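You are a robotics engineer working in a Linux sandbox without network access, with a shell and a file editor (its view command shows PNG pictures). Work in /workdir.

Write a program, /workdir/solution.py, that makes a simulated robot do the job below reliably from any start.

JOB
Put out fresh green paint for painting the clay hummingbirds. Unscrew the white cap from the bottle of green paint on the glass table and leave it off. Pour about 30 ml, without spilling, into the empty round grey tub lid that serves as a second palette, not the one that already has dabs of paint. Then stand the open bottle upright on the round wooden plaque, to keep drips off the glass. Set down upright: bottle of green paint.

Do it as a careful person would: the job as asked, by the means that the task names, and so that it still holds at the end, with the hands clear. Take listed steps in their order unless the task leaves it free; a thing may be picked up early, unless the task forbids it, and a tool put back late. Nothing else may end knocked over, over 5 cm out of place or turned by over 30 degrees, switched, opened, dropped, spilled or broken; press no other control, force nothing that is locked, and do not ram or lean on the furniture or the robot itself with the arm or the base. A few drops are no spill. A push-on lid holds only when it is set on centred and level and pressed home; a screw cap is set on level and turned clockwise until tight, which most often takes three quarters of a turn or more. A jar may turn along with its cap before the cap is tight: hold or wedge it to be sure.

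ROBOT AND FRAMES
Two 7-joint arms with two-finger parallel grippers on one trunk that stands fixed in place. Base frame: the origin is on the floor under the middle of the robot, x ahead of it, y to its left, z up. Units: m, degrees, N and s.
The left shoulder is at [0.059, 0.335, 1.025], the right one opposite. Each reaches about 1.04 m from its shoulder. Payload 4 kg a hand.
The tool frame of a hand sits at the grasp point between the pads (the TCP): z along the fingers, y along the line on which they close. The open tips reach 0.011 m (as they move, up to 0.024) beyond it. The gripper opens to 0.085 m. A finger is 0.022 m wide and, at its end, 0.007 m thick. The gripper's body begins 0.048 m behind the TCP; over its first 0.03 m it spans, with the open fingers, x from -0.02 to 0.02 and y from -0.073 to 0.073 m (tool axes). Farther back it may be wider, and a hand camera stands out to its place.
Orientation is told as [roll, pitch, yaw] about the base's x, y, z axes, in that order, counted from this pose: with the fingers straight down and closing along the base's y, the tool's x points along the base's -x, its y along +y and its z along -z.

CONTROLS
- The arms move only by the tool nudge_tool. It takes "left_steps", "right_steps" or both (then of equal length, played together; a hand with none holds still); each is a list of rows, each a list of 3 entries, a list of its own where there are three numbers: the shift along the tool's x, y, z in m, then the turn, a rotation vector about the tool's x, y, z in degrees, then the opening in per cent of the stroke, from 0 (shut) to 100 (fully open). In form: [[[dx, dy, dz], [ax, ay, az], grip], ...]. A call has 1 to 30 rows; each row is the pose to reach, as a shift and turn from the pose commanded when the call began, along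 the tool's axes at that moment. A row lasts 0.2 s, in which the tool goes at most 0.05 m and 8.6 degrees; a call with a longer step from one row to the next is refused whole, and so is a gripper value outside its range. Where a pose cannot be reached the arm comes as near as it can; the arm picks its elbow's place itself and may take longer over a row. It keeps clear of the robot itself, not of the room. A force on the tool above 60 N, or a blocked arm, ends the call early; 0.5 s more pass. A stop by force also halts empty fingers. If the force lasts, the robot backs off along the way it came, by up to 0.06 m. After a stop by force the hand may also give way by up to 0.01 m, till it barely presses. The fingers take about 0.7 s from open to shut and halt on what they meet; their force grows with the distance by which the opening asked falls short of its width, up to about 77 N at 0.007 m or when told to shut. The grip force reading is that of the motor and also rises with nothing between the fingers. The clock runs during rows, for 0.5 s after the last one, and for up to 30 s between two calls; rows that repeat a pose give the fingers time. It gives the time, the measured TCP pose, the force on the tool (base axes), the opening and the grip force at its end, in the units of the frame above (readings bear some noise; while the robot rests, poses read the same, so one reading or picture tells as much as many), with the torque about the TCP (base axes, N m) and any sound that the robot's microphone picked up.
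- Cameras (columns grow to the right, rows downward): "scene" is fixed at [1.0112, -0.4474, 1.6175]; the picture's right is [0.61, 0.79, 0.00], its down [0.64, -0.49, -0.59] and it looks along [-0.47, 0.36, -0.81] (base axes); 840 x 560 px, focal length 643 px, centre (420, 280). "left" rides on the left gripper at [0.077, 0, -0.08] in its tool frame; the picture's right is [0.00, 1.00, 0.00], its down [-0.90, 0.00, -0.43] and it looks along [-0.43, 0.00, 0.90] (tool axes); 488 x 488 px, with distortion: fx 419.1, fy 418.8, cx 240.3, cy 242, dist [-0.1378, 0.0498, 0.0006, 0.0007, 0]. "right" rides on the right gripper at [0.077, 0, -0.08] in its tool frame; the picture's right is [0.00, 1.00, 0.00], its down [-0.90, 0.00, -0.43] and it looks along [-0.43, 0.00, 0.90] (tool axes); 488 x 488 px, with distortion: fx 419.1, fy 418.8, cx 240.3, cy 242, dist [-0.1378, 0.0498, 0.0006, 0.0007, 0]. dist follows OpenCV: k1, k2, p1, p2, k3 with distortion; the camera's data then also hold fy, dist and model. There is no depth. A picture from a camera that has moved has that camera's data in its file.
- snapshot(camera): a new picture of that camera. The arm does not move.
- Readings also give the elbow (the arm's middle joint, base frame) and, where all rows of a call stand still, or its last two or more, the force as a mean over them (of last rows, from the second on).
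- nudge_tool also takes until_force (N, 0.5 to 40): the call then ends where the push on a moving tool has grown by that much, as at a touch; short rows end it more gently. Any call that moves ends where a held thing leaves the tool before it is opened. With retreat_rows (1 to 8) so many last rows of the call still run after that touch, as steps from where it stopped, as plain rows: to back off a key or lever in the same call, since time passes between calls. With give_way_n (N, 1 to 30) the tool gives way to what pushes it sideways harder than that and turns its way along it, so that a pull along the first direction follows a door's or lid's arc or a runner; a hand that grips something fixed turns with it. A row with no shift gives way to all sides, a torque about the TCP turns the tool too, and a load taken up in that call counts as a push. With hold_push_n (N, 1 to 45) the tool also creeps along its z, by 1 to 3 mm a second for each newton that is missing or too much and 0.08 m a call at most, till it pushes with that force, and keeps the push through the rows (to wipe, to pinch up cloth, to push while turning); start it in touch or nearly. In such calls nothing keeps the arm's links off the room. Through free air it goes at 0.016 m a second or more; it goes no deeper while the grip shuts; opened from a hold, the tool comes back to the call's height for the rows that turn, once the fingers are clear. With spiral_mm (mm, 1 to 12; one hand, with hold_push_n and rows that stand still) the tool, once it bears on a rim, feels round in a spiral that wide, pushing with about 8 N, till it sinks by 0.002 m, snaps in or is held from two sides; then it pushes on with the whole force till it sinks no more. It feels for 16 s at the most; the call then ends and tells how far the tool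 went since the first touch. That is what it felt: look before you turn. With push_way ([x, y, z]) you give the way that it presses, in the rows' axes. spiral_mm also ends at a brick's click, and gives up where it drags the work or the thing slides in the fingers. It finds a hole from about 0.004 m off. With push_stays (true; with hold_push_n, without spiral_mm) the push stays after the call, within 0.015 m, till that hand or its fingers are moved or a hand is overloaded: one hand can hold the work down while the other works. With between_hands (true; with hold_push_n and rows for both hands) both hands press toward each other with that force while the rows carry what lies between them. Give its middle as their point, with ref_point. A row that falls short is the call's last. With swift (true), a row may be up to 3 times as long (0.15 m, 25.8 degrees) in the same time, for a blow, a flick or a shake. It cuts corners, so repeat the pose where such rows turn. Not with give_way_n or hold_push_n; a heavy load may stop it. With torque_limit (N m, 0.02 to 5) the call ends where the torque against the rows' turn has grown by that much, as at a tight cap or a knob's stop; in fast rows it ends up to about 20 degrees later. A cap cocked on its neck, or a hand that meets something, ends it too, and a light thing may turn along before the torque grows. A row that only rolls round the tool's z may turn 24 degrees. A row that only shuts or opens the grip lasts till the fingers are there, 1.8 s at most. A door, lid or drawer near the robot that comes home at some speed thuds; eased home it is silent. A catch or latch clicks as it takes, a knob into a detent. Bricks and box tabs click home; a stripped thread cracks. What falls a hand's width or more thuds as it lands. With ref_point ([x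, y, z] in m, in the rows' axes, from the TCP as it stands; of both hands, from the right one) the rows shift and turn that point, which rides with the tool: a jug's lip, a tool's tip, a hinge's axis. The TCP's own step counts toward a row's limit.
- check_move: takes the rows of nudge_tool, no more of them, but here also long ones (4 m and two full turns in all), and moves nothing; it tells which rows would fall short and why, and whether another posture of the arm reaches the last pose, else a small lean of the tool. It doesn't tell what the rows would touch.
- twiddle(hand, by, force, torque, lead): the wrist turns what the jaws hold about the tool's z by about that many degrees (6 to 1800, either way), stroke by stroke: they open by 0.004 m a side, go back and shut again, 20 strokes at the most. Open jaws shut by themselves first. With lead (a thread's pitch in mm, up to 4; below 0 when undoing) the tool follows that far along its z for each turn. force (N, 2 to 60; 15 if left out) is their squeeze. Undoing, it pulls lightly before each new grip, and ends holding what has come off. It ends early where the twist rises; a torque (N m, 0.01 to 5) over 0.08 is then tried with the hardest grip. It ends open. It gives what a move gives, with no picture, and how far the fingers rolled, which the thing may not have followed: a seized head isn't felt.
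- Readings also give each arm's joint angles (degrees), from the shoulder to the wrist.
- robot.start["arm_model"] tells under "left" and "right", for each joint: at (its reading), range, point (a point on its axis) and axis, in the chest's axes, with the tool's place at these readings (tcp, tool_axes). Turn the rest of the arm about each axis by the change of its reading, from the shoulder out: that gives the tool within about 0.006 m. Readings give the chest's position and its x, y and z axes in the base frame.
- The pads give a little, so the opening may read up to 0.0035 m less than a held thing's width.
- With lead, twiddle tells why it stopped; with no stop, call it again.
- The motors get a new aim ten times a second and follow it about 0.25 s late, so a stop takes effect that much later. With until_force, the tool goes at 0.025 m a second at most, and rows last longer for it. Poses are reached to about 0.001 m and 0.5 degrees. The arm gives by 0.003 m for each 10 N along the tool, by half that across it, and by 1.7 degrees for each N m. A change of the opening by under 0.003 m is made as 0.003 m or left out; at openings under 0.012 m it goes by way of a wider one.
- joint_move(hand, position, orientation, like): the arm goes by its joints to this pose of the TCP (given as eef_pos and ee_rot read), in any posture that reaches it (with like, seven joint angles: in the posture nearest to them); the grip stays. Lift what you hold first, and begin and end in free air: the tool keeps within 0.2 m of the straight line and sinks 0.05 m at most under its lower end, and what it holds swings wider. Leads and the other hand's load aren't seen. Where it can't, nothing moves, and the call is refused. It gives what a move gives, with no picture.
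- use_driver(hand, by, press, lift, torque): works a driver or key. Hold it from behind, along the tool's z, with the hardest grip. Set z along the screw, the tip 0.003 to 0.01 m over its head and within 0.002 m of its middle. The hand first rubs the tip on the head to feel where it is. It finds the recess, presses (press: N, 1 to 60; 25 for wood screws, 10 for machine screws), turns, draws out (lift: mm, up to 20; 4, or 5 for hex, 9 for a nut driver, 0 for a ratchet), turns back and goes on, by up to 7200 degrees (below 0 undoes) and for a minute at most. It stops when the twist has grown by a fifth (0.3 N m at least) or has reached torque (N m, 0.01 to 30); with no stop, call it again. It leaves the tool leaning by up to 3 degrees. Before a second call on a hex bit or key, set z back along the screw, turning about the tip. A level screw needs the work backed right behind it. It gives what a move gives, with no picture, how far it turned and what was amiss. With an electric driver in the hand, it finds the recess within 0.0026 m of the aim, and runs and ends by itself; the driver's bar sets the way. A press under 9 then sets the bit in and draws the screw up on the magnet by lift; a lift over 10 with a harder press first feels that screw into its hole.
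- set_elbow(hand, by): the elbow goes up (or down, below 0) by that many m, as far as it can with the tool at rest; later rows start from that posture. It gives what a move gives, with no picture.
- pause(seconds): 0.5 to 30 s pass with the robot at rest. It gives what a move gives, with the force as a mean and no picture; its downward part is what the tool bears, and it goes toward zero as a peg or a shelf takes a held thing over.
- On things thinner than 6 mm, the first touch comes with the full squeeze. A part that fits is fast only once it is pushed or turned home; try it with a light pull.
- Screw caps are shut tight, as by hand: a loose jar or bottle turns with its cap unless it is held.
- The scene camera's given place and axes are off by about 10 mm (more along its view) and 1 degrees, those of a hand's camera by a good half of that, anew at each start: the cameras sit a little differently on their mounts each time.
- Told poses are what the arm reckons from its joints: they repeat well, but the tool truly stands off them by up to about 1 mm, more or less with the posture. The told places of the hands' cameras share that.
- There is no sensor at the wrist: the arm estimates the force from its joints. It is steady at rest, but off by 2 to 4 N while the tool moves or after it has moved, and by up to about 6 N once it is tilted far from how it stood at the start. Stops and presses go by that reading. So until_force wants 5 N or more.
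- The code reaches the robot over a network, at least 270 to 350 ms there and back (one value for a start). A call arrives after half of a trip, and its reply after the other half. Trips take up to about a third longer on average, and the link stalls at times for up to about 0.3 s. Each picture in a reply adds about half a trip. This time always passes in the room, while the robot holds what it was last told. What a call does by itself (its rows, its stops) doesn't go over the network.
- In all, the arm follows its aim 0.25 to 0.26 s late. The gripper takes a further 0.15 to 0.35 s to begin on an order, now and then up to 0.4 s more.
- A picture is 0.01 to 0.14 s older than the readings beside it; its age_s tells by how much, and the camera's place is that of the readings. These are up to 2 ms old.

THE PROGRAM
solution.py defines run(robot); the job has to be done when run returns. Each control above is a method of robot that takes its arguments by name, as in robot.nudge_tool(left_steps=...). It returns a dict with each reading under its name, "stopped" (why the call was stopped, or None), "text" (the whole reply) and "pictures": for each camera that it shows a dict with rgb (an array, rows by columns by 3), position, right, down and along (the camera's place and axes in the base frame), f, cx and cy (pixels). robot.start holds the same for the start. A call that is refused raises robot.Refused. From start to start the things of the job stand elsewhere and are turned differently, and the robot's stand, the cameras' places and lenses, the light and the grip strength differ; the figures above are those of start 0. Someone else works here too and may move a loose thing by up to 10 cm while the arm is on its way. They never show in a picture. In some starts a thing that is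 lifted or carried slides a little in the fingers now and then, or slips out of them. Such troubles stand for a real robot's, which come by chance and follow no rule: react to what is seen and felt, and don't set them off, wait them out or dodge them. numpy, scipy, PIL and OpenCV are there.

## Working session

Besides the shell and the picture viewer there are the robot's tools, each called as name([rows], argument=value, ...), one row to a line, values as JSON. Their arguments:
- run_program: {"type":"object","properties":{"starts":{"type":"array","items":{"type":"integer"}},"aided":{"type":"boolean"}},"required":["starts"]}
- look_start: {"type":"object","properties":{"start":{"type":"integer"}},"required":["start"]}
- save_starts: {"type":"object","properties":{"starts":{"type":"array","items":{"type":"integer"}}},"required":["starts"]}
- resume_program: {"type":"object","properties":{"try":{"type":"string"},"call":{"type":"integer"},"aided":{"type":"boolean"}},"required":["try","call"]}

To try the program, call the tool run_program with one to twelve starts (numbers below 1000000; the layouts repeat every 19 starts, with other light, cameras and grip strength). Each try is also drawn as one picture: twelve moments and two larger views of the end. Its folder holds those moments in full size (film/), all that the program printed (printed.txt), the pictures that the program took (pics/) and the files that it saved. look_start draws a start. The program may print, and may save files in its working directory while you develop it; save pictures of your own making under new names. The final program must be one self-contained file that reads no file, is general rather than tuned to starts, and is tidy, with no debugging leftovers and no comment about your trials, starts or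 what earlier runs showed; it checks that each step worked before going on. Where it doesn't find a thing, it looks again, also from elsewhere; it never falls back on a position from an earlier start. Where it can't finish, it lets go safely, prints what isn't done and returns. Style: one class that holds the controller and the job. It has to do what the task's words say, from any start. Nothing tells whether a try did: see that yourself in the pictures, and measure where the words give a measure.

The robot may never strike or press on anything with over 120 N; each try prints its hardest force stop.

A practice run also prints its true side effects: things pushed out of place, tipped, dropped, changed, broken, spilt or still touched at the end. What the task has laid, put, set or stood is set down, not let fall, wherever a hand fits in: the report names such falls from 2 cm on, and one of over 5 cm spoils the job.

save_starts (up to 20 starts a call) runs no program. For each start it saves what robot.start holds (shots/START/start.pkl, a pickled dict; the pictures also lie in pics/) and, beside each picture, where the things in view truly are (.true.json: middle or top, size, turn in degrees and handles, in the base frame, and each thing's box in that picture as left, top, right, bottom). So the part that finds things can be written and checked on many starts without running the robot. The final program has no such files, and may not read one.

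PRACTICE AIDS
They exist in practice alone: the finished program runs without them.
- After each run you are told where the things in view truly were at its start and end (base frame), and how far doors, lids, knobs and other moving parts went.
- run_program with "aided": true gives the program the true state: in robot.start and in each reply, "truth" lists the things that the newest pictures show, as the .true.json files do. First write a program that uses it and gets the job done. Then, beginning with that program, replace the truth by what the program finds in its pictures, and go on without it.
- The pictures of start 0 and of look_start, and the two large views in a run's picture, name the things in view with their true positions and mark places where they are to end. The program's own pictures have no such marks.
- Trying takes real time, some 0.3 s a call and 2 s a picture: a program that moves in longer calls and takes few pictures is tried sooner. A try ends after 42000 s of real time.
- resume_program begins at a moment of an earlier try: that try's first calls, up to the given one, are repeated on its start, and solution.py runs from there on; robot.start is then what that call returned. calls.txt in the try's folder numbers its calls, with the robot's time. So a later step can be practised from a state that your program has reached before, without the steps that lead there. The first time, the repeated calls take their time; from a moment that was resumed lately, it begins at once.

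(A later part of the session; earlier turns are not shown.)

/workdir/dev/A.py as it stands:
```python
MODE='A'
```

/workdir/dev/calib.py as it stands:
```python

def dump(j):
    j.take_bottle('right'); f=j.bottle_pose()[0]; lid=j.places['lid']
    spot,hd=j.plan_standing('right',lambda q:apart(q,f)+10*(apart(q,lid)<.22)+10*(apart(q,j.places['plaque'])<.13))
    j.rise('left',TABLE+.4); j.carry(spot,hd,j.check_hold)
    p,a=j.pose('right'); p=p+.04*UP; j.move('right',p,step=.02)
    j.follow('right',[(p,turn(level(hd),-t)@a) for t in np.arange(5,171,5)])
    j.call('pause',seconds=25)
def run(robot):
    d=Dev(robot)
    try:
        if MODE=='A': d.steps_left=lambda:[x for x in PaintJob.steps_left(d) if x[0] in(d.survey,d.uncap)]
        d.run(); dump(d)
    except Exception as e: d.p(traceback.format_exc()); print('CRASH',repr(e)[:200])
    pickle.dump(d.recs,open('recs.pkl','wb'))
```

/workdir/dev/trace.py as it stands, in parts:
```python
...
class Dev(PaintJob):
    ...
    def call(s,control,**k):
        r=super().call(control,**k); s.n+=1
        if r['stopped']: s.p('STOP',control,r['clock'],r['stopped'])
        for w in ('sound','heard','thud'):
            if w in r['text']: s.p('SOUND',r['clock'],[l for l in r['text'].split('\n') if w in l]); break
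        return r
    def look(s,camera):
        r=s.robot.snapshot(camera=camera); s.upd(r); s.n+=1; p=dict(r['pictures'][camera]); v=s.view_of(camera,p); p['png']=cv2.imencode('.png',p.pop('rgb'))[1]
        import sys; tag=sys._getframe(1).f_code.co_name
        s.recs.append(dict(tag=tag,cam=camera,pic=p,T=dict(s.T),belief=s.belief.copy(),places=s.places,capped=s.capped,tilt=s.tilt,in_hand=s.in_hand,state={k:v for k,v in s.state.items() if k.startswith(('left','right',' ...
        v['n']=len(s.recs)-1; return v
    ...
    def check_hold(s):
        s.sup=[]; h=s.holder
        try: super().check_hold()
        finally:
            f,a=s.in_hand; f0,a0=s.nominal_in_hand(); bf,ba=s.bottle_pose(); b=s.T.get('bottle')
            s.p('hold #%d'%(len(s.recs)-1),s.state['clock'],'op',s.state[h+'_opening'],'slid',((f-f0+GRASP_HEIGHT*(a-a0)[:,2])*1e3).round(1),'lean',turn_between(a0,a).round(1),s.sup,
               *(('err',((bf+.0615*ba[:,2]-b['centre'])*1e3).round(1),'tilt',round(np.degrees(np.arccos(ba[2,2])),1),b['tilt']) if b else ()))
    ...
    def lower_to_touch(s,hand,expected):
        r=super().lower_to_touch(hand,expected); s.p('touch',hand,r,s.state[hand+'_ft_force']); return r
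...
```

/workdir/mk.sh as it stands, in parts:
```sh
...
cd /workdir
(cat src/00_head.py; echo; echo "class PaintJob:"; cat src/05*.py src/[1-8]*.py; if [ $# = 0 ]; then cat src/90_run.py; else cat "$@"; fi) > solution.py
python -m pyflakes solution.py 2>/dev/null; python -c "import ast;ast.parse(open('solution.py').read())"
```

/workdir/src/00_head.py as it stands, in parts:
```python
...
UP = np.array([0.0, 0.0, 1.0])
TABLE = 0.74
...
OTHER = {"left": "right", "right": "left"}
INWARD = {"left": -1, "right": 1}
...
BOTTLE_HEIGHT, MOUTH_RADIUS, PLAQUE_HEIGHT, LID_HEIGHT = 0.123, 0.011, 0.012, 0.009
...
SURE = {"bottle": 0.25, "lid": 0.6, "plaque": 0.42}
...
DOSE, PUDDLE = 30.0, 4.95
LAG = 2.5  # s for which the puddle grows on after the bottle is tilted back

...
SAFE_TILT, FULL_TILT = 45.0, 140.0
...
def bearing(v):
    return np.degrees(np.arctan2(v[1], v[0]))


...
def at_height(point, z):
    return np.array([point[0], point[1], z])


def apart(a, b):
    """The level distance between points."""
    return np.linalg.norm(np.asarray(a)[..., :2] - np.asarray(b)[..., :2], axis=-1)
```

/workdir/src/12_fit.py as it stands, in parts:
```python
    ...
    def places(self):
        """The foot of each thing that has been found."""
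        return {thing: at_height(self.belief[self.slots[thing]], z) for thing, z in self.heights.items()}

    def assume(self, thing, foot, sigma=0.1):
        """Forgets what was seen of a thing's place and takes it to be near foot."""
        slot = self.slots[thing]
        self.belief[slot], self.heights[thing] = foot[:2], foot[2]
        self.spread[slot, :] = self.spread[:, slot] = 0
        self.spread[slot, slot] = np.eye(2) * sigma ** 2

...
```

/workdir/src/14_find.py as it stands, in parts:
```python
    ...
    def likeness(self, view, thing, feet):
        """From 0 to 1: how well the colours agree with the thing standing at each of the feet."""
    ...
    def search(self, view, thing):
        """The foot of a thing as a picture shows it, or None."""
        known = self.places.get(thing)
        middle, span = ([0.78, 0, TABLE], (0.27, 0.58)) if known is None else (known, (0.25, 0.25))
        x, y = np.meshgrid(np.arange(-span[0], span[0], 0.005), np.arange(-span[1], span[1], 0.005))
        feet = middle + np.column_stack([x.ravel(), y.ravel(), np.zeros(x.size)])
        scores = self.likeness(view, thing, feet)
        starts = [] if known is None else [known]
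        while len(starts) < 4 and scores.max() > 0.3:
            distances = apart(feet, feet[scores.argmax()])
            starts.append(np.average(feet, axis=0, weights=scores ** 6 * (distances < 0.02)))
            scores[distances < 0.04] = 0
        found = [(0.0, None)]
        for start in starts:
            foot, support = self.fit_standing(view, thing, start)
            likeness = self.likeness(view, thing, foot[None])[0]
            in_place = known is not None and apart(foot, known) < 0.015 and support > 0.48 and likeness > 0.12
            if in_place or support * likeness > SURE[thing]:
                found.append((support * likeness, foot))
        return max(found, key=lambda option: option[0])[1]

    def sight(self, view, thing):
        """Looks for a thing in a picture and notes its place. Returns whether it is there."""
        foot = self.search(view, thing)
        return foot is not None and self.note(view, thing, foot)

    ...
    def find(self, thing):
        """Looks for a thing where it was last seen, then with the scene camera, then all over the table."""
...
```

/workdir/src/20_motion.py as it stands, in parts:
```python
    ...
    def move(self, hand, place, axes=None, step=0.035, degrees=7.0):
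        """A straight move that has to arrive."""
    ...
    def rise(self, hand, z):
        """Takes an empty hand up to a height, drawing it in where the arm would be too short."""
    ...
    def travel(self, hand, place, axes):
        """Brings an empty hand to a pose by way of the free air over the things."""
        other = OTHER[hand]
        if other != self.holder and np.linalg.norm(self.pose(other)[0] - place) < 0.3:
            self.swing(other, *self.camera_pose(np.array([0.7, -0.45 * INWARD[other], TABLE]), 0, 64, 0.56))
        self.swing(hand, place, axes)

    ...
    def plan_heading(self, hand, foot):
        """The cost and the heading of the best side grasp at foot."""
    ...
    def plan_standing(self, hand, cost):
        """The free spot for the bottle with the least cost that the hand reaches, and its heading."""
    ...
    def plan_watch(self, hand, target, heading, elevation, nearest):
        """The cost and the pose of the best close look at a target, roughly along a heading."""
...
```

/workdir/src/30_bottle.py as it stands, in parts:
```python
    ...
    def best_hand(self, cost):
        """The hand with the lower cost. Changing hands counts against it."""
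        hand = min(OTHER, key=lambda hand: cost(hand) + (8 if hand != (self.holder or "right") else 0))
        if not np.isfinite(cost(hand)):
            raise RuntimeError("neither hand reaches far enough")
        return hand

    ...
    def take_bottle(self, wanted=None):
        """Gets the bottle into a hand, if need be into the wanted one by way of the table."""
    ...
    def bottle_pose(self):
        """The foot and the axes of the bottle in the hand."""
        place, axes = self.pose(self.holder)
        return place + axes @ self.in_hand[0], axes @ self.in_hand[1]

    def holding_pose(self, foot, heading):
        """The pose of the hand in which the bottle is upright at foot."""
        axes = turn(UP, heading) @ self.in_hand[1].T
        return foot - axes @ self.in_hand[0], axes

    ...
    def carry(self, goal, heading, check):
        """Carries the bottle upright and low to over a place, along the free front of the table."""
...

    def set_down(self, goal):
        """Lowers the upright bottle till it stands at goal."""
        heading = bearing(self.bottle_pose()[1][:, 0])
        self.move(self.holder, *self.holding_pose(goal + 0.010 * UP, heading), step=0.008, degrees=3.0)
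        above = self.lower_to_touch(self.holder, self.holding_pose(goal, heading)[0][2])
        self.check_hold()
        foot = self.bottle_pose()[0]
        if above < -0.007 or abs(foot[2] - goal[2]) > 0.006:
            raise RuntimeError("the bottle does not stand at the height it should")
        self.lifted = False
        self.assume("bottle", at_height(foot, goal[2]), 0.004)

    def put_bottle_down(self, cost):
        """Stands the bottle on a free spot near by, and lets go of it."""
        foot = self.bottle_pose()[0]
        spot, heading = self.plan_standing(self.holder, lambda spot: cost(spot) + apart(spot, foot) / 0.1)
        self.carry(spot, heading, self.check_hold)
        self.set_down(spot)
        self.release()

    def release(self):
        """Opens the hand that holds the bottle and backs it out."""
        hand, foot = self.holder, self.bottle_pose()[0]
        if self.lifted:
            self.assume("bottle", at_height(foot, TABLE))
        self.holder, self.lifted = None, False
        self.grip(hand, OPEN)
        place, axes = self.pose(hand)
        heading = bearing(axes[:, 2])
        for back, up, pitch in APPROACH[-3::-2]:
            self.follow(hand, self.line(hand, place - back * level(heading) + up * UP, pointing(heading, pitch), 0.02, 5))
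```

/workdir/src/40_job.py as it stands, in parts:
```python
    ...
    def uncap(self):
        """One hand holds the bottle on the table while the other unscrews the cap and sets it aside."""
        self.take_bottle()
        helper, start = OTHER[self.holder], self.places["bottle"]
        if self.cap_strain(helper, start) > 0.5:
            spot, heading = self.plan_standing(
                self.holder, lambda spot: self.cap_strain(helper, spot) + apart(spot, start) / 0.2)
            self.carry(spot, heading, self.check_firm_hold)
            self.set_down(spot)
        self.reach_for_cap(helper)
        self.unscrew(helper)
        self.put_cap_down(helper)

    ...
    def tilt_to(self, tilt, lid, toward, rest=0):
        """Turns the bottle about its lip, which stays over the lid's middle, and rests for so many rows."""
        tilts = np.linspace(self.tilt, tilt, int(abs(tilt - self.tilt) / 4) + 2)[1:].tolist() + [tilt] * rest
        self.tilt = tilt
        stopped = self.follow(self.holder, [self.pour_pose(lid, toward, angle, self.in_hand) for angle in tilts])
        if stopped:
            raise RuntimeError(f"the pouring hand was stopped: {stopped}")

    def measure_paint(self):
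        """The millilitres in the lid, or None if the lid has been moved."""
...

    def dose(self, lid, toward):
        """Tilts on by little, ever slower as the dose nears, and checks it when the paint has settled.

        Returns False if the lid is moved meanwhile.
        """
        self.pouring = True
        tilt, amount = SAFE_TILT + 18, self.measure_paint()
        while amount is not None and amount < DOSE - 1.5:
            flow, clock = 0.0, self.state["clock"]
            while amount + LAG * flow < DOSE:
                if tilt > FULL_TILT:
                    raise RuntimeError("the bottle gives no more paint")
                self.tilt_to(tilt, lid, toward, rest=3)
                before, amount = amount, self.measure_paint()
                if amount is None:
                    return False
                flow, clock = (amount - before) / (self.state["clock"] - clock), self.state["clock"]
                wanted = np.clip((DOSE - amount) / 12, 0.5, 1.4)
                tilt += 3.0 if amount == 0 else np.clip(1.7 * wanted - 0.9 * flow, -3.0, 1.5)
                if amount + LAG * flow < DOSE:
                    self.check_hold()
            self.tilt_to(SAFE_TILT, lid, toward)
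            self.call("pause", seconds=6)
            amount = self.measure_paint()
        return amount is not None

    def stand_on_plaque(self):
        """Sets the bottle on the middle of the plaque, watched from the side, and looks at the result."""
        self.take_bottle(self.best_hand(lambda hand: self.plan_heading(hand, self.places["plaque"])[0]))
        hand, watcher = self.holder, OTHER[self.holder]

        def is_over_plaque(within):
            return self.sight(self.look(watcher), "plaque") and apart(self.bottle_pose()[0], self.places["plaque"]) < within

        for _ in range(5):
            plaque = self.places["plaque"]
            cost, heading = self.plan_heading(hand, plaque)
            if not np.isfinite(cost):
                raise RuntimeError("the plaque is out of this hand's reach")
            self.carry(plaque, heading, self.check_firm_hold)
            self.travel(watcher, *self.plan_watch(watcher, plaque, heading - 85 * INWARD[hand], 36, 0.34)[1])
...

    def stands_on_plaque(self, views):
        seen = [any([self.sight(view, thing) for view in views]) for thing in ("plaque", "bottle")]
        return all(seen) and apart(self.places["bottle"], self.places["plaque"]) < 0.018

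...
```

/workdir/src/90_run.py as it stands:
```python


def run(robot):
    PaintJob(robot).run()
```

View /workdir/dev/a.jpg

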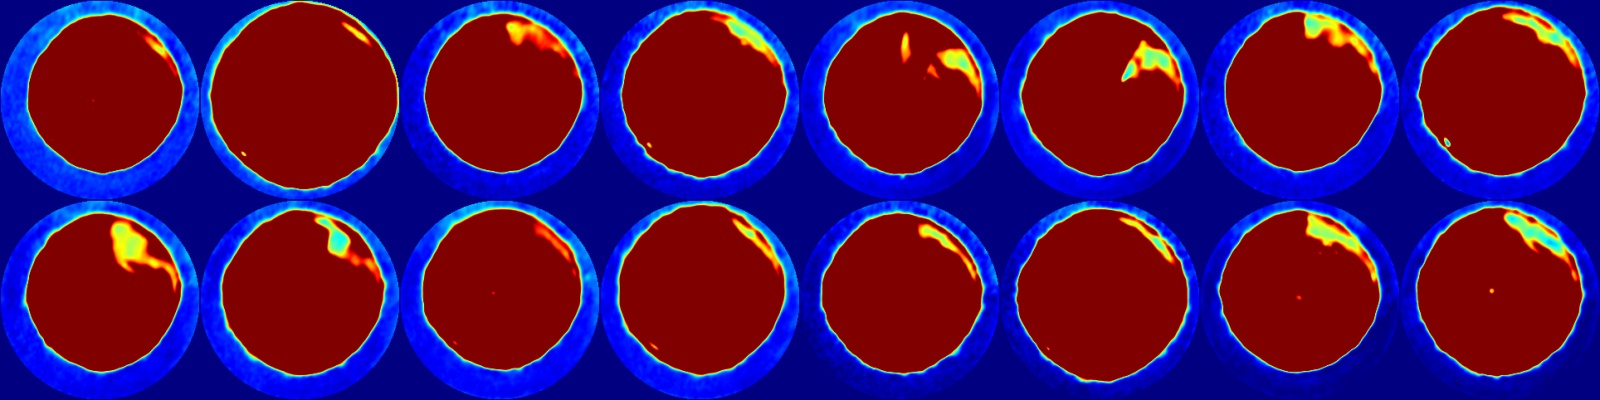

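```bash
cd /workdir; for s in 38 40 41 43 47 51 53 54; do echo -n "$s: "; grep 'hold #' runs/014_start$s/log.txt | head -70 | sed 's/[][,]//g' | awk '{x=$7;z=$9;l=$12; if ((x-px)^2+(z-pz)^2>9) printf "%s:(%s %s %s) ",$3,x,z,l; px=x;pz=z}'; echo; done
python - <<'E'
s=open('src/00_head.py').read()
s=s.replace('LAG = 2.5  # s for which the puddle grows on after the bottle is tilted back','AFTERFLOW = 1.5  # ml that still come while the bottle is tilted back')
open('src/00_head.py','w').write(s)
s=open('src/14_find.py').read()
a=s.index('            likeness = self.likeness(view, thing, foot[None])[0]'); b=s.index('        return max(found')
s=s[:a]+'''            score = support * self.likeness(view, thing, foot[None])[0]
            if score > SURE[thing] or (known is not None and apart(foot, known) < 0.015 and support > 0.48):
                found.append((score, foot))
'''+s[b:]
s=s.replace('found = [(0.0, None)]','found = [(-1.0, None)]')
open('src/14_find.py','w').write(s)

s=open('src/40_job.py').read()
a=s.index('    def dose('); b=s.index('    def stands_on_plaque')
s=s[:a]+'''    def dose(self, lid, toward):
        """Pours, lets the puddle settle and tops it up till it is right. Returns False if the lid is moved."""
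        self.pouring = True
        tilt = SAFE_TILT + 18
        while self.measure_paint() is not None:
            if self.millilitres > DOSE - 3:
                return True
            tilt = self.trickle(tilt, lid, toward)
            self.tilt_to(SAFE_TILT, lid, toward)
            self.call("pause", seconds=6)
        return False

    def trickle(self, tilt, lid, toward):
        """Keeps up a thin stream by tilting on little by little, till the dose is all but out. Returns the tilt.

        It also ends where the stream stalls: thick paint that is tilted much further from rest comes in a gush.
        """
        clock, flowing = self.state["clock"], tilt
        while tilt < FULL_TILT:
            self.tilt_to(tilt, lid, toward, rest=3)
            before, amount = self.millilitres, self.measure_paint()
            if amount is None:
                return tilt
            gain, period, clock = amount - before, self.state["clock"] - clock, self.state["clock"]
            if gain > 0.5 or amount == 0:
                flowing = tilt
            if amount + gain / 2 + AFTERFLOW > DOSE or tilt > flowing + 2:
                return tilt
            wanted = np.clip((DOSE - amount) / 9, 0.75, 1.4)
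            tilt += 3.0 if amount == 0 else np.clip(1.7 * wanted - 0.9 * gain / period, -3.0, 1.2)
            self.check_hold()
        raise RuntimeError("the bottle gives no more paint")

    def stand_on_plaque(self):
        """Sets the bottle on the middle of the plaque, watched from the side, and looks at the result."""
        self.take_bottle(self.best_hand(lambda hand: self.plan_heading(hand, self.places["plaque"])[0]))
        hand, watcher = self.holder, OTHER[self.holder]
        seen_from_above = False
        for _ in range(5):
            plaque = self.places["plaque"]
            cost, heading = self.plan_heading(hand, plaque)
            if not np.isfinite(cost):
                raise RuntimeError("the plaque is out of this hand's reach")
            self.carry(plaque, heading, self.check_firm_hold)
            self.travel(watcher, *self.plan_watch(watcher, plaque, heading - 85 * INWARD[hand], 36, 0.34)[1])
            seen = self.sight(self.look(watcher), "plaque") or seen_from_above
            if seen and apart(plaque, self.places["plaque"]) < 0.012:
                stands = self.set_down(self.places["plaque"] + PLAQUE_HEIGHT * UP)
                self.sight(self.look(watcher), "plaque")
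                if stands and apart(self.places["bottle"], self.places["plaque"]) < 0.012:
                    self.release()
                    self.stood = self.stands_on_plaque([self.look(watcher), self.look(hand)])
                    self.rise(watcher, TABLE + 0.28)
                    return
            self.rise(watcher, TABLE + 0.28)
            seen_from_above = apart(plaque, self.places["plaque"]) < 0.012
            if seen_from_above:
                spot, heading = self.plan_standing(hand, lambda spot: abs(apart(spot, plaque) - 0.2))
                self.carry(spot, heading, self.check_firm_hold)
                self.find("plaque")
        raise RuntimeError("the bottle could not be brought over the plaque")

'''+s[b:]
s=s.replace('''            self.set_down(spot)
        self.reach''','''            if not self.set_down(spot):
                raise RuntimeError("the bottle does not stand on the table")
        self.reach''')
open('src/40_job.py','w').write(s)

s=open('src/30_bottle.py').read()
a=s.index('    def set_down('); b=s.index('    def release(')
s=s[:a]+'''    def set_down(self, goal):
        """Lowers the upright bottle onto goal. Returns whether it came to stand at that height."""
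        heading = bearing(self.bottle_pose()[1][:, 0])
        self.move(self.holder, *self.holding_pose(goal + 0.010 * UP, heading), step=0.008, degrees=3.0)
        above = self.lower_to_touch(self.holder, self.holding_pose(goal, heading)[0][2])
        self.check_hold()
        foot = self.bottle_pose()[0]
        self.lifted = above < -0.007 or abs(foot[2] - goal[2]) > 0.006
        self.assume("bottle", at_height(foot, goal[2]), 0.004)
        return not self.lifted

    def put_bottle_down(self, cost):
        """Stands the bottle on a free spot near by, and lets go of it."""
        foot = self.bottle_pose()[0]
        spot, heading = self.plan_standing(self.holder, lambda spot: cost(spot) + apart(spot, foot) / 0.1)
        self.carry(spot, heading, self.check_hold)
        if not self.set_down(spot):
            raise RuntimeError("the bottle does not stand on the table")
        self.release()

'''+s[b:]
open('src/30_bottle.py','w').write(s)
E
./mk.sh dev/trace.py dev/calib.py dev/A.py
```

```text
38: 
40: 46.9:(0.4 5.3 -4.9) 53.0:(-0.6 0.6 0.1) 172.3:(-0.2 3.1 -0.9) 196.0:(-0.8 6.6 -2.0) 199.1:(-1.0 3.2 -0.6) 205.6:(-1.0 6.8 -2.0) 208.7:(-0.7 2.9 -0.7) 
41: 47.4:(-0.0 3.5 -4.2) 139.4:(0.1 4.7 -3.2) 154.5:(-1.2 0.6 -0.1) 158.9:(-1.0 4.3 -2.5) 196.1:(-2.2 4.7 -2.3) 202.6:(-1.8 1.2 -1.3) 205.4:(-2.2 4.4 -2.3) 230.3:(-1.1 0.8 0.2) 232.8:(-0.4 4.2 -3.4) 250.8:(-1.0 0.7 0.3) 
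43: 318.0:(-1.0 2.7 -4.8) 320.5:(-1.9 -1.3 -1.0) 
47: 132.7:(-1.7 -0.9 0.5) 286.5:(-0.3 1.0 0.6) 
51: 47.0:(-0.4 4.3 -4.1) 191.5:(-2.5 -1.8 0.4) 210.2:(-1.9 1.7 -3.6) 214.7:(-2.7 -2.3 0.1) 218.2:(-1.8 1.7 -3.8) 221.8:(-2.9 -2.2 -0.1) 266.9:(-2.3 1.1 -2.5) 289.7:(-4.5 -1.7 -2.9) 295.7:(-3.1 -0.5 -4.9) 365.0:(-1.3 1.0 1.0) 373.1:(-5.3 -2.1 -2.1) 
53: 41.4:(0.2 5.4 -4.7) 44.4:(-0.4 0.9 -0.9) 46.5:(-0.4 4.3 -4.6) 49.2:(-0.3 1.0 -0.5) 146.7:(-2.0 -2.7 -0.3) 165.7:(-8.2 -5.8 -4.0) 310.0:(0.8 2.0 0.6) 
54: 41.6:(-0.2 4.4 -4.3) 190.1:(-1.1 -0.3 0.5) 201.5:(-0.5 3.9 -3.5) 205.8:(-1.3 0.5 0.1) 247.8:(-0.8 3.8 -2.3) 251.2:(-0.4 -0.2 -1.0) 257.9:(-1.1 3.7 -2.3) 283.0:(-2.2 0.1 0.7) 
```

run_program(starts=[38,40,41,47,51,53], aided=true)

```text
start 38: the program ran to its end; ended at 165 s after 46 calls; force stops 0; side effects: paint green tipped; spilled 88 ml or g; paint green is still touched; something was spilt; picture: runs/015_start38/film.png
truly, at the start (base frame, m): bottle of green paint middle [0.643, 0.093, 0.801], turned -91.0 degrees; spare tub lid middle [0.668, 0.294, 0.745], turned -1.0 degrees; round wooden plaque middle [0.696, -0.409, 0.746], turned 95.0 degrees; bottle cap middle [0.643, 0.093, 0.857], turned -91.0 degrees
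truly, at the end (base frame, m): bottle of green paint middle [0.652, 0.068, 0.865], turned 132.0 degrees; spare tub lid middle [0.668, 0.294, 0.745], turned -1.0 degrees; round wooden plaque middle [0.696, -0.409, 0.746], turned 95.0 degrees; bottle cap middle [0.742, 0.19, 0.749], turned -140.0 degrees; wooden stirring stick middle [0.918, 0.189, 0.814], turned 8.0 degrees; brush jar middle [0.93, 0.18, 0.797], turned 0.0 degrees; pot lid middle [0.925, 0.33, 0.787], turned -90.0 degrees; bare clay hummingbird middle [1.023, 0.08, 0.764], turned -160.0 degrees; bottle cap middle [0.908, -0.23, 0.857], turned -100.0 degrees; pot of red paint middle [0.925, 0.33, 0.765], turned -90.0 degrees; bottle of orange paint middle [0.908, -0.23, 0.801], turned -100.0 degrees; bottle cap middle [0.905, -0.295, 0.857], turned -80.0 degrees; bottle of yellow paint middle [0.905, -0.295, 0.801], turned -80.0 degrees
Done, with about 0 ml of paint in the lid.

start 40: the program ran to its end; ended at 177 s after 54 calls; force stops 0; side effects: paint green tipped; spilled 87 ml or g; paint green is still touched; something was spilt; picture: runs/015_start40/film.png
truly, at the start (base frame, m): bottle of green paint middle [0.691, -0.131, 0.801], turned 73.0 degrees; spare tub lid middle [0.797, 0.203, 0.745], turned -165.0 degrees; round wooden plaque middle [0.794, -0.351, 0.746], turned 90.0 degrees; bottle cap middle [0.691, -0.131, 0.857], turned 73.0 degrees
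truly, at the end (base frame, m): bottle of green paint middle [0.679, 0.011, 0.864], turned -63.0 degrees; spare tub lid middle [0.797, 0.203, 0.745], turned -165.0 degrees; round wooden plaque middle [0.794, -0.351, 0.746], turned 90.0 degrees; bottle cap middle [0.677, 0.24, 0.749], turned 55.0 degrees; bottle cap middle [0.958, -0.18, 0.857], turned -100.0 degrees; bottle of orange paint middle [0.958, -0.18, 0.801], turned -100.0 degrees; wooden stirring stick middle [0.968, 0.239, 0.814], turned 8.0 degrees; bottle cap middle [0.955, -0.245, 0.857], turned -80.0 degrees; brush jar middle [0.98, 0.23, 0.797], turned 0.0 degrees; bottle of yellow paint middle [0.955, -0.245, 0.801], turned -80.0 degrees; bottle cap middle [1.012, -0.235, 0.857], turned -70.0 degrees; bottle of blue paint middle [1.012, -0.235, 0.801], turned -70.0 degrees; bare clay hummingbird middle [1.073, 0.13, 0.764], turned -160.0 degrees
truly, parts that move: turntable plate turns from 0 (shut) to 360 (open) degrees: -0 at the start, -0 to -0 on the way, -0 at the end
Done, with about 0 ml of paint in the lid.

start 41: the program ran to its end; ended at 165 s after 46 calls; force stops 0; side effects: paint green tipped; spilled 63 ml or g; paint green is still touched; something was spilt; picture: runs/015_start41/film.png
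truly, at the start (base frame, m): bottle of green paint middle [0.672, 0.145, 0.801], turned -142.0 degrees; spare tub lid middle [0.843, -0.069, 0.745], turned 33.0 degrees; round wooden plaque middle [0.678, -0.312, 0.746], turned -158.0 degrees; bottle cap middle [0.672, 0.145, 0.857], turned -142.0 degrees; bottle cap middle [0.908, -0.23, 0.857], turned -100.0 degrees; bottle cap middle [0.905, -0.295, 0.857], turned -80.0 degrees; bottle of orange paint middle [0.908, -0.23, 0.801], turned -100.0 degrees
truly, at the end (base frame, m): bottle of green paint middle [0.675, 0.141, 0.864], turned -167.0 degrees; spare tub lid middle [0.843, -0.069, 0.745], turned 33.0 degrees; round wooden plaque middle [0.678, -0.312, 0.746], turned -158.0 degrees; bottle cap middle [0.629, 0.27, 0.749], turned 175.0 degrees; wooden stirring stick middle [0.918, 0.189, 0.814], turned 8.0 degrees; brush jar middle [0.93, 0.18, 0.797], turned 0.0 degrees; bare clay hummingbird middle [1.023, 0.08, 0.764], turned -160.0 degrees; bottle cap middle [0.908, -0.23, 0.857], turned -100.0 degrees; bottle of orange paint middle [0.908, -0.23, 0.801], turned -100.0 degrees
Done, with about 0 ml of paint in the lid.

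start 47: the program ran to its end; ended at 167 s after 46 calls; force stops 0; side effects: paint green tipped; spilled 65 ml or g; paint green is still touched; something was spilt; picture: runs/015_start47/film.png
truly, at the start (base frame, m): bottle of green paint middle [0.68, 0.092, 0.801], turned -62.0 degrees; spare tub lid middle [0.789, -0.045, 0.745], turned -50.0 degrees; round wooden plaque middle [0.754, -0.239, 0.746], turned -133.0 degrees; bottle cap middle [0.68, 0.092, 0.857], turned -62.0 degrees
truly, at the end (base frame, m): bottle of green paint middle [0.649, 0.131, 0.863], turned 115.0 degrees; spare tub lid middle [0.789, -0.045, 0.745], turned -50.0 degrees; round wooden plaque middle [0.754, -0.239, 0.746], turned -133.0 degrees; bottle cap middle [0.659, 0.221, 0.749], turned -111.0 degrees; wooden stirring stick middle [0.918, 0.189, 0.814], turned 8.0 degrees; brush jar middle [0.93, 0.18, 0.797], turned 0.0 degrees; pot lid middle [0.925, 0.33, 0.787], turned -90.0 degrees; pot of red paint middle [0.925, 0.33, 0.765], turned -90.0 degrees; bare clay hummingbird middle [1.023, 0.08, 0.764], turned -160.0 degrees; pot lid middle [0.922, 0.425, 0.787], turned -90.0 degrees; pot of white paint middle [0.922, 0.425, 0.765], turned -90.0 degrees; pot lid middle [1.015, 0.32, 0.787], turned -90.0 degrees; pot of purple paint middle [1.015, 0.32, 0.765], turned -90.0 degrees; bottle cap middle [0.908, -0.23, 0.857], turned -100.0 degrees; bottle of orange paint middle [0.908, -0.23, 0.801], turned -100.0 degrees
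Done, with about 0 ml of paint in the lid.

start 51: the program ran to its end; ended at 182 s after 59 calls; force stops 0; side effects: paint green tipped; spilled 82 ml or g; paint green is still touched; something was spilt; picture: runs/015_start51/film.png
truly, at the start (base frame, m): bottle of green paint middle [0.829, 0.019, 0.801], turned 12.0 degrees; spare tub lid middle [0.684, 0.306, 0.745], turned -77.0 degrees; round wooden plaque middle [0.806, -0.394, 0.746], turned -127.0 degrees
truly, at the end (base frame, m): bottle of green paint middle [0.65, 0.088, 0.866], turned 39.0 degrees; spare tub lid middle [0.684, 0.306, 0.745], turned -77.0 degrees; round wooden plaque middle [0.806, -0.394, 0.746], turned -127.0 degrees; wooden stirring stick middle [0.918, 0.239, 0.814], turned 8.0 degrees; brush jar middle [0.93, 0.23, 0.797], turned 0.0 degrees; bottle cap middle [0.633, 0.42, 0.749], turned -30.0 degrees; bottle cap middle [0.908, -0.18, 0.857], turned -100.0 degrees; bottle of orange paint middle [0.908, -0.18, 0.801], turned -100.0 degrees; bare clay hummingbird middle [1.023, 0.13, 0.764], turned -160.0 degrees; pot lid middle [0.925, 0.38, 0.787], turned -90.0 degrees; pot of red paint middle [0.925, 0.38, 0.765], turned -90.0 degrees; bottle cap middle [0.905, -0.245, 0.857], turned -80.0 degrees; bottle of yellow paint middle [0.905, -0.245, 0.801], turned -80.0 degrees; bottle cap middle [0.962, -0.235, 0.857], turned -70.0 degrees
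truly, parts that move: turntable plate turns from 0 (shut) to 360 (open) degrees: -0 at the start, -0 to -0 on the way, -0 at the end
Done, with about 0 ml of paint in the lid.

start 53: the program ran to its end; ended at 178 s after 58 calls; force stops 0; side effects: paint green tipped; spilled 78 ml or g; paint green is still touched; something was spilt; picture: runs/015_start53/film.png
truly, at the start (base frame, m): bottle of green paint middle [0.846, -0.095, 0.801], turned 171.0 degrees; spare tub lid middle [0.792, 0.241, 0.745], turned 179.0 degrees; round wooden plaque middle [0.801, -0.277, 0.746], turned -88.0 degrees; bottle cap middle [0.846, -0.095, 0.857], turned 171.0 degrees
truly, at the end (base frame, m): bottle of green paint middle [0.666, 0.048, 0.867], turned -143.0 degrees; spare tub lid middle [0.792, 0.241, 0.745], turned 179.0 degrees; round wooden plaque middle [0.801, -0.277, 0.746], turned -88.0 degrees; bottle cap middle [0.671, 0.24, 0.749], turned 142.0 degrees; bottle cap middle [0.958, -0.13, 0.857], turned -100.0 degrees; bottle of orange paint middle [0.958, -0.13, 0.801], turned -100.0 degrees; bottle cap middle [0.955, -0.195, 0.857], turned -80.0 degrees; bottle of yellow paint middle [0.955, -0.195, 0.801], turned -80.0 degrees; wooden stirring stick middle [0.968, 0.289, 0.814], turned 8.0 degrees; brush jar middle [0.98, 0.28, 0.797], turned 0.0 degrees; bottle cap middle [1.012, -0.185, 0.857], turned -70.0 degrees; bottle of blue paint middle [1.012, -0.185, 0.801], turned -70.0 degrees; bare clay hummingbird middle [1.073, 0.18, 0.764], turned -160.0 degrees
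truly, parts that move: turntable plate turns from 0 (shut) to 360 (open) degrees: -0 at the start, -0 to -0 on the way, -0 at the end
Done, with about 0 ml of paint in the lid.
```

```bash
cd /workdir && cat mk.sh && wc -l src/* && cat src/00_head.py src/05_init.py src/10_camera.py
```

```text
#!/bin/bash
# mk.sh [extra files]: no argument builds the final program
cd /workdir
(cat src/00_head.py; echo; echo "class PaintJob:"; cat src/05*.py src/[1-8]*.py; if [ $# = 0 ]; then cat src/90_run.py; else cat "$@"; fi) > solution.py
python -m pyflakes solution.py 2>/dev/null; python -c "import ast;ast.parse(open('solution.py').read())"
  116 src/00_head.py
   11 src/05_init.py
   52 src/10_camera.py
  114 src/12_fit.py
   94 src/14_find.py
  195 src/20_motion.py
  146 src/30_bottle.py
  230 src/40_job.py
    4 src/90_run.py
  962 total
"""Uncap the green paint, pour 30 ml into the spare tub lid, stand the bottle on the plaque."""
import cv2
import numpy as np
from scipy.spatial.transform import Rotation

UP = np.array([0.0, 0.0, 1.0])
TABLE = 0.74
FINGERS_DOWN = np.diag([-1.0, 1.0, -1.0])
OTHER = {"left": "right", "right": "left"}
INWARD = {"left": -1, "right": 1}

# Sizes of the things, in m.
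RADIUS = {"bottle": 0.023, "lid": 0.063, "plaque": 0.045, "cap": 0.0135}
BOTTLE_HEIGHT, MOUTH_RADIUS, PLAQUE_HEIGHT, LID_HEIGHT = 0.123, 0.011, 0.012, 0.009
CAP_FOOT, CAP_HEIGHT = 0.107, 0.019

# Outlines: convex parts from the foot up, each as rings of (radius, height).
BODY = [[(0.0215, 0.0), (0.0228, 0.005), (0.0228, 0.0782)],
        [(0.0228, 0.0782), (0.0228, 0.0816)],
        [(0.0228, 0.0816), (0.0228, 0.088), (0.0222, 0.091), (0.017, 0.0974), (0.012, 0.1015)],
        [(0.0134, 0.103), (0.0134, 0.1044)]]
CAP = [[(0.0139, 0.108), (0.0139, 0.125), (0.0134, 0.1268)]]
NECK = [[(0.0105, 0.1046), (0.0105, 0.1235)], [(0.0095, 0.1235)]]
OUTLINES = {"lid": [[(0.0595, 0.0014), (0.0633, 0.0075)]],
            "plaque": [[(0.0447, 0.002), (0.0447, 0.011)], [(0.044, 0.0118)]]}

# Colours: the middle and the tolerance of lightness (against the picture's), warmth and greenness.
COLOURS = {"white": ((0.85, 0.0, 0.0), (0.45, 0.18, 0.06)),
           "pale green": ((0.15, 0.0, 0.19), (0.45, 0.22, 0.07)),
           "label": ((0.15, 0.12, 0.01), (0.50, 0.22, 0.04)),
           "grey": ((0.55, 0.0, 0.02), (0.40, 0.16, 0.04)),
           "paint": ((-0.4, 0.0, 0.9), (1.1, 0.60, 0.55)),
           "wood": ((0.50, 0.45, 0.07), (0.30, 0.18, 0.025))}
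# The score for outline and colour from which a thing counts as seen at a new place.
SURE = {"bottle": 0.25, "lid": 0.6, "plaque": 0.42}

# The paint is thick and lies in a round puddle: its area in cm2 is PUDDLE * ml ** 0.8.
DOSE, PUDDLE = 30.0, 4.95
AFTERFLOW = 1.5  # ml that still come while the bottle is tilted back

# The grasps: the bottle is held from the side with the camera on top, the cap from above.
GRASP_HEIGHT, GRASP_PITCH, GRASP_DEPTH = 0.060, 12.0, 0.003
CAP_GRASP_HEIGHT = 0.132
CARRY_HEIGHT = 0.024
APPROACH = [(0.10, 0.14, 30), (0.09, 0.08, 22), (0.07, 0.04, 15), (0.04, 0.012, 12), (0.0, 0.0, 12)]
OPEN, AROUND_CAP, ON_BOTTLE, ON_CAP = 100.0, 55.0, 35.0, 20.0
SAFE_TILT, FULL_TILT = 45.0, 140.0

# Points on the outline of a hand that holds the bottle, in tool axes.
HAND = np.array(
    [[x, y, 0.02] for x in (-0.011, 0.011) for y in (-0.032, 0.032)]
    + [[x, y, z] for x in (-0.02, 0.02) for y in (-0.068, 0.068) for z in (-0.035, -0.1)]
    + [[x, y, z] for x in (-0.06, 0.1) for y in (-0.02, 0.02) for z in (-0.075, -0.115)]
    + [[0.085, y, -0.14] for y in (-0.047, 0.047)]
    + [[x, y, z] for x in (-0.035, 0.035) for y in (-0.035, 0.035) for z in (-0.15, -0.31)])


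def unit(v):
    return np.asarray(v, float) / np.linalg.norm(v)


def level(heading):
    """The level unit vector with this heading in degrees."""
    return np.array([np.cos(np.radians(heading)), np.sin(np.radians(heading)), 0.0])


def bearing(v):
    return np.degrees(np.arctan2(v[1], v[0]))


def turn(axis, degrees):
    return Rotation.from_rotvec(np.asarray(axis, float) * degrees, degrees=True).as_matrix()


def turn_between(a, b):
    """The rotation vector in degrees, in the axes of a, that leads from a to b."""
    return Rotation.from_matrix(a.T @ b).as_rotvec(degrees=True)


def pointing(heading, pitch):
    """Tool axes with the fingers along a heading, pitched down, and the camera on top."""
    z = turn(np.cross(UP, level(heading)), pitch) @ level(heading)
    y = np.cross(level(heading), UP)
    return np.column_stack([np.cross(y, z), y, z])


def ring(radius, height, count):
    angles = np.linspace(0, 2 * np.pi, count, endpoint=False)
    return np.column_stack([radius * np.cos(angles), radius * np.sin(angles), np.full(count, height)])


def ramp(value, zero, one):
    """0 at zero, 1 at one, straight in between."""
    return np.clip((value - zero) / (one - zero), 0, 1)


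def tones(rgb):
    """Lightness, warmth and greenness as logarithms. The last two do not depend on the exposure."""
    red, green, blue = np.moveaxis(np.log(rgb + 8), -1, 0)
    return (red + green + blue) / 3, red - blue, green - (red + blue) / 2


def from_segment(points, a, b):
    """The level distance of points from the segment between a and b."""
    share = np.clip((points - a)[:, :2] @ (b - a)[:2] / (apart(a, b) ** 2 + 1e-9), 0, 1)
    return apart(points, a + share[:, None] * (b - a))


def at_height(point, z):
    return np.array([point[0], point[1], z])


def apart(a, b):
    """The level distance between points."""
    return np.linalg.norm(np.asarray(a)[..., :2] - np.asarray(b)[..., :2], axis=-1)

    """Sees, plans and moves. One hand holds the bottle, the other unscrews the cap and watches."""

    def __init__(self, robot):
        self.robot, self.state = robot, robot.start
        self.grips = dict.fromkeys(OTHER, OPEN)
        self.shoulders = {hand: np.add(robot.start["arm_model"][hand]["point"][1], robot.start["chest position"])
                          for hand in OTHER}
        self.holder, self.in_hand, self.lifted, self.tilt = None, None, False, 0.0
        self.capped, self.pouring, self.poured, self.stood = True, False, False, False
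        self.front, self.millilitres = None, 0.0
        self.start_belief()
    # ----------------------------------------------------------------- cameras

    def look(self, camera):
        return self.view_of(camera, self.robot.snapshot(camera=camera)["pictures"][camera])

    @staticmethod
    def view_of(camera, picture):
        """A smoothed picture with its camera's data."""
        axes = np.column_stack([picture[key] for key in ("right", "down", "along")])
        smooth = cv2.GaussianBlur(np.asarray(picture["rgb"], np.float32), (0, 0), 0.9)
        return {"camera": camera, "eye": np.array(picture["position"], float),
                "axes": Rotation.from_matrix(axes).as_matrix(), "rgb": smooth, "light": np.median(tones(smooth[::4, ::4])[0]),
                "focal": np.array([picture["f"], picture.get("fy", picture["f"])]),
                "centre": np.array([picture["cx"], picture["cy"]]), "dist": picture.get("dist", np.zeros(5))}

    def mounted(self, view):
        """The place and the axes of a view's camera, corrected by what is known of its mount."""
        mount = self.belief[self.slots[view["camera"]]]
        return view["eye"] + view["axes"] @ mount[:3], view["axes"] @ Rotation.from_rotvec(mount[3:]).as_matrix()

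    def project(self, view, points):
        eye, axes = self.mounted(view)
        local = (points - eye) @ axes
        x, y = np.moveaxis(local[..., :2] / np.maximum(local[..., 2:], 1e-3), -1, 0).clip(-2, 2)
        k1, k2, p1, p2, k3 = view["dist"]
        r2 = x * x + y * y
        gain = 1 + r2 * (k1 + r2 * (k2 + r2 * k3))
        bent = (x * gain + 2 * p1 * x * y + p2 * (r2 + 2 * x * x), y * gain + 2 * p2 * x * y + p1 * (r2 + 2 * y * y))
        return np.stack(bent, -1) * view["focal"] + view["centre"]

    @staticmethod
    def sample(view, pixels):
        """The colours at the pixels, NaN outside the picture."""
        flat = pixels.reshape(-1, 2).astype(np.float32)
        padded = np.pad(flat, ((0, -len(flat) % 1024), (0, 0))).reshape(-1, 1024, 2)
        colours = cv2.remap(view["rgb"], padded, None, cv2.INTER_LINEAR, borderValue=(np.nan,) * 3)
        return colours.reshape(-1, 3)[:len(flat)].reshape(pixels.shape[:-1] + (3,))

    def colours_at(self, view, points):
        return self.sample(view, self.project(view, points))

    def find_front(self, views):
        """The x of the dark bar that runs under the front of the glass, or None."""
        xs = np.arange(0.45, 0.90, 0.004)
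        strips = []
        for view in views:
            x, y = np.meshgrid(xs, view["eye"][1] + np.arange(-0.2, 0.2, 0.004), indexing="ij")
            strips.append(self.colours_at(view, np.stack([x, y, np.full_like(x, TABLE - 0.012)], -1))[..., 0])
        red = np.log(np.median(np.nan_to_num(np.hstack(strips), nan=255.0), axis=1) + 12)
        depth = np.median(red) - np.convolve(red, np.ones(7) / 7, "valid")
        return float(xs[3 + depth.argmax()]) if depth.max() > 0.25 else None
```

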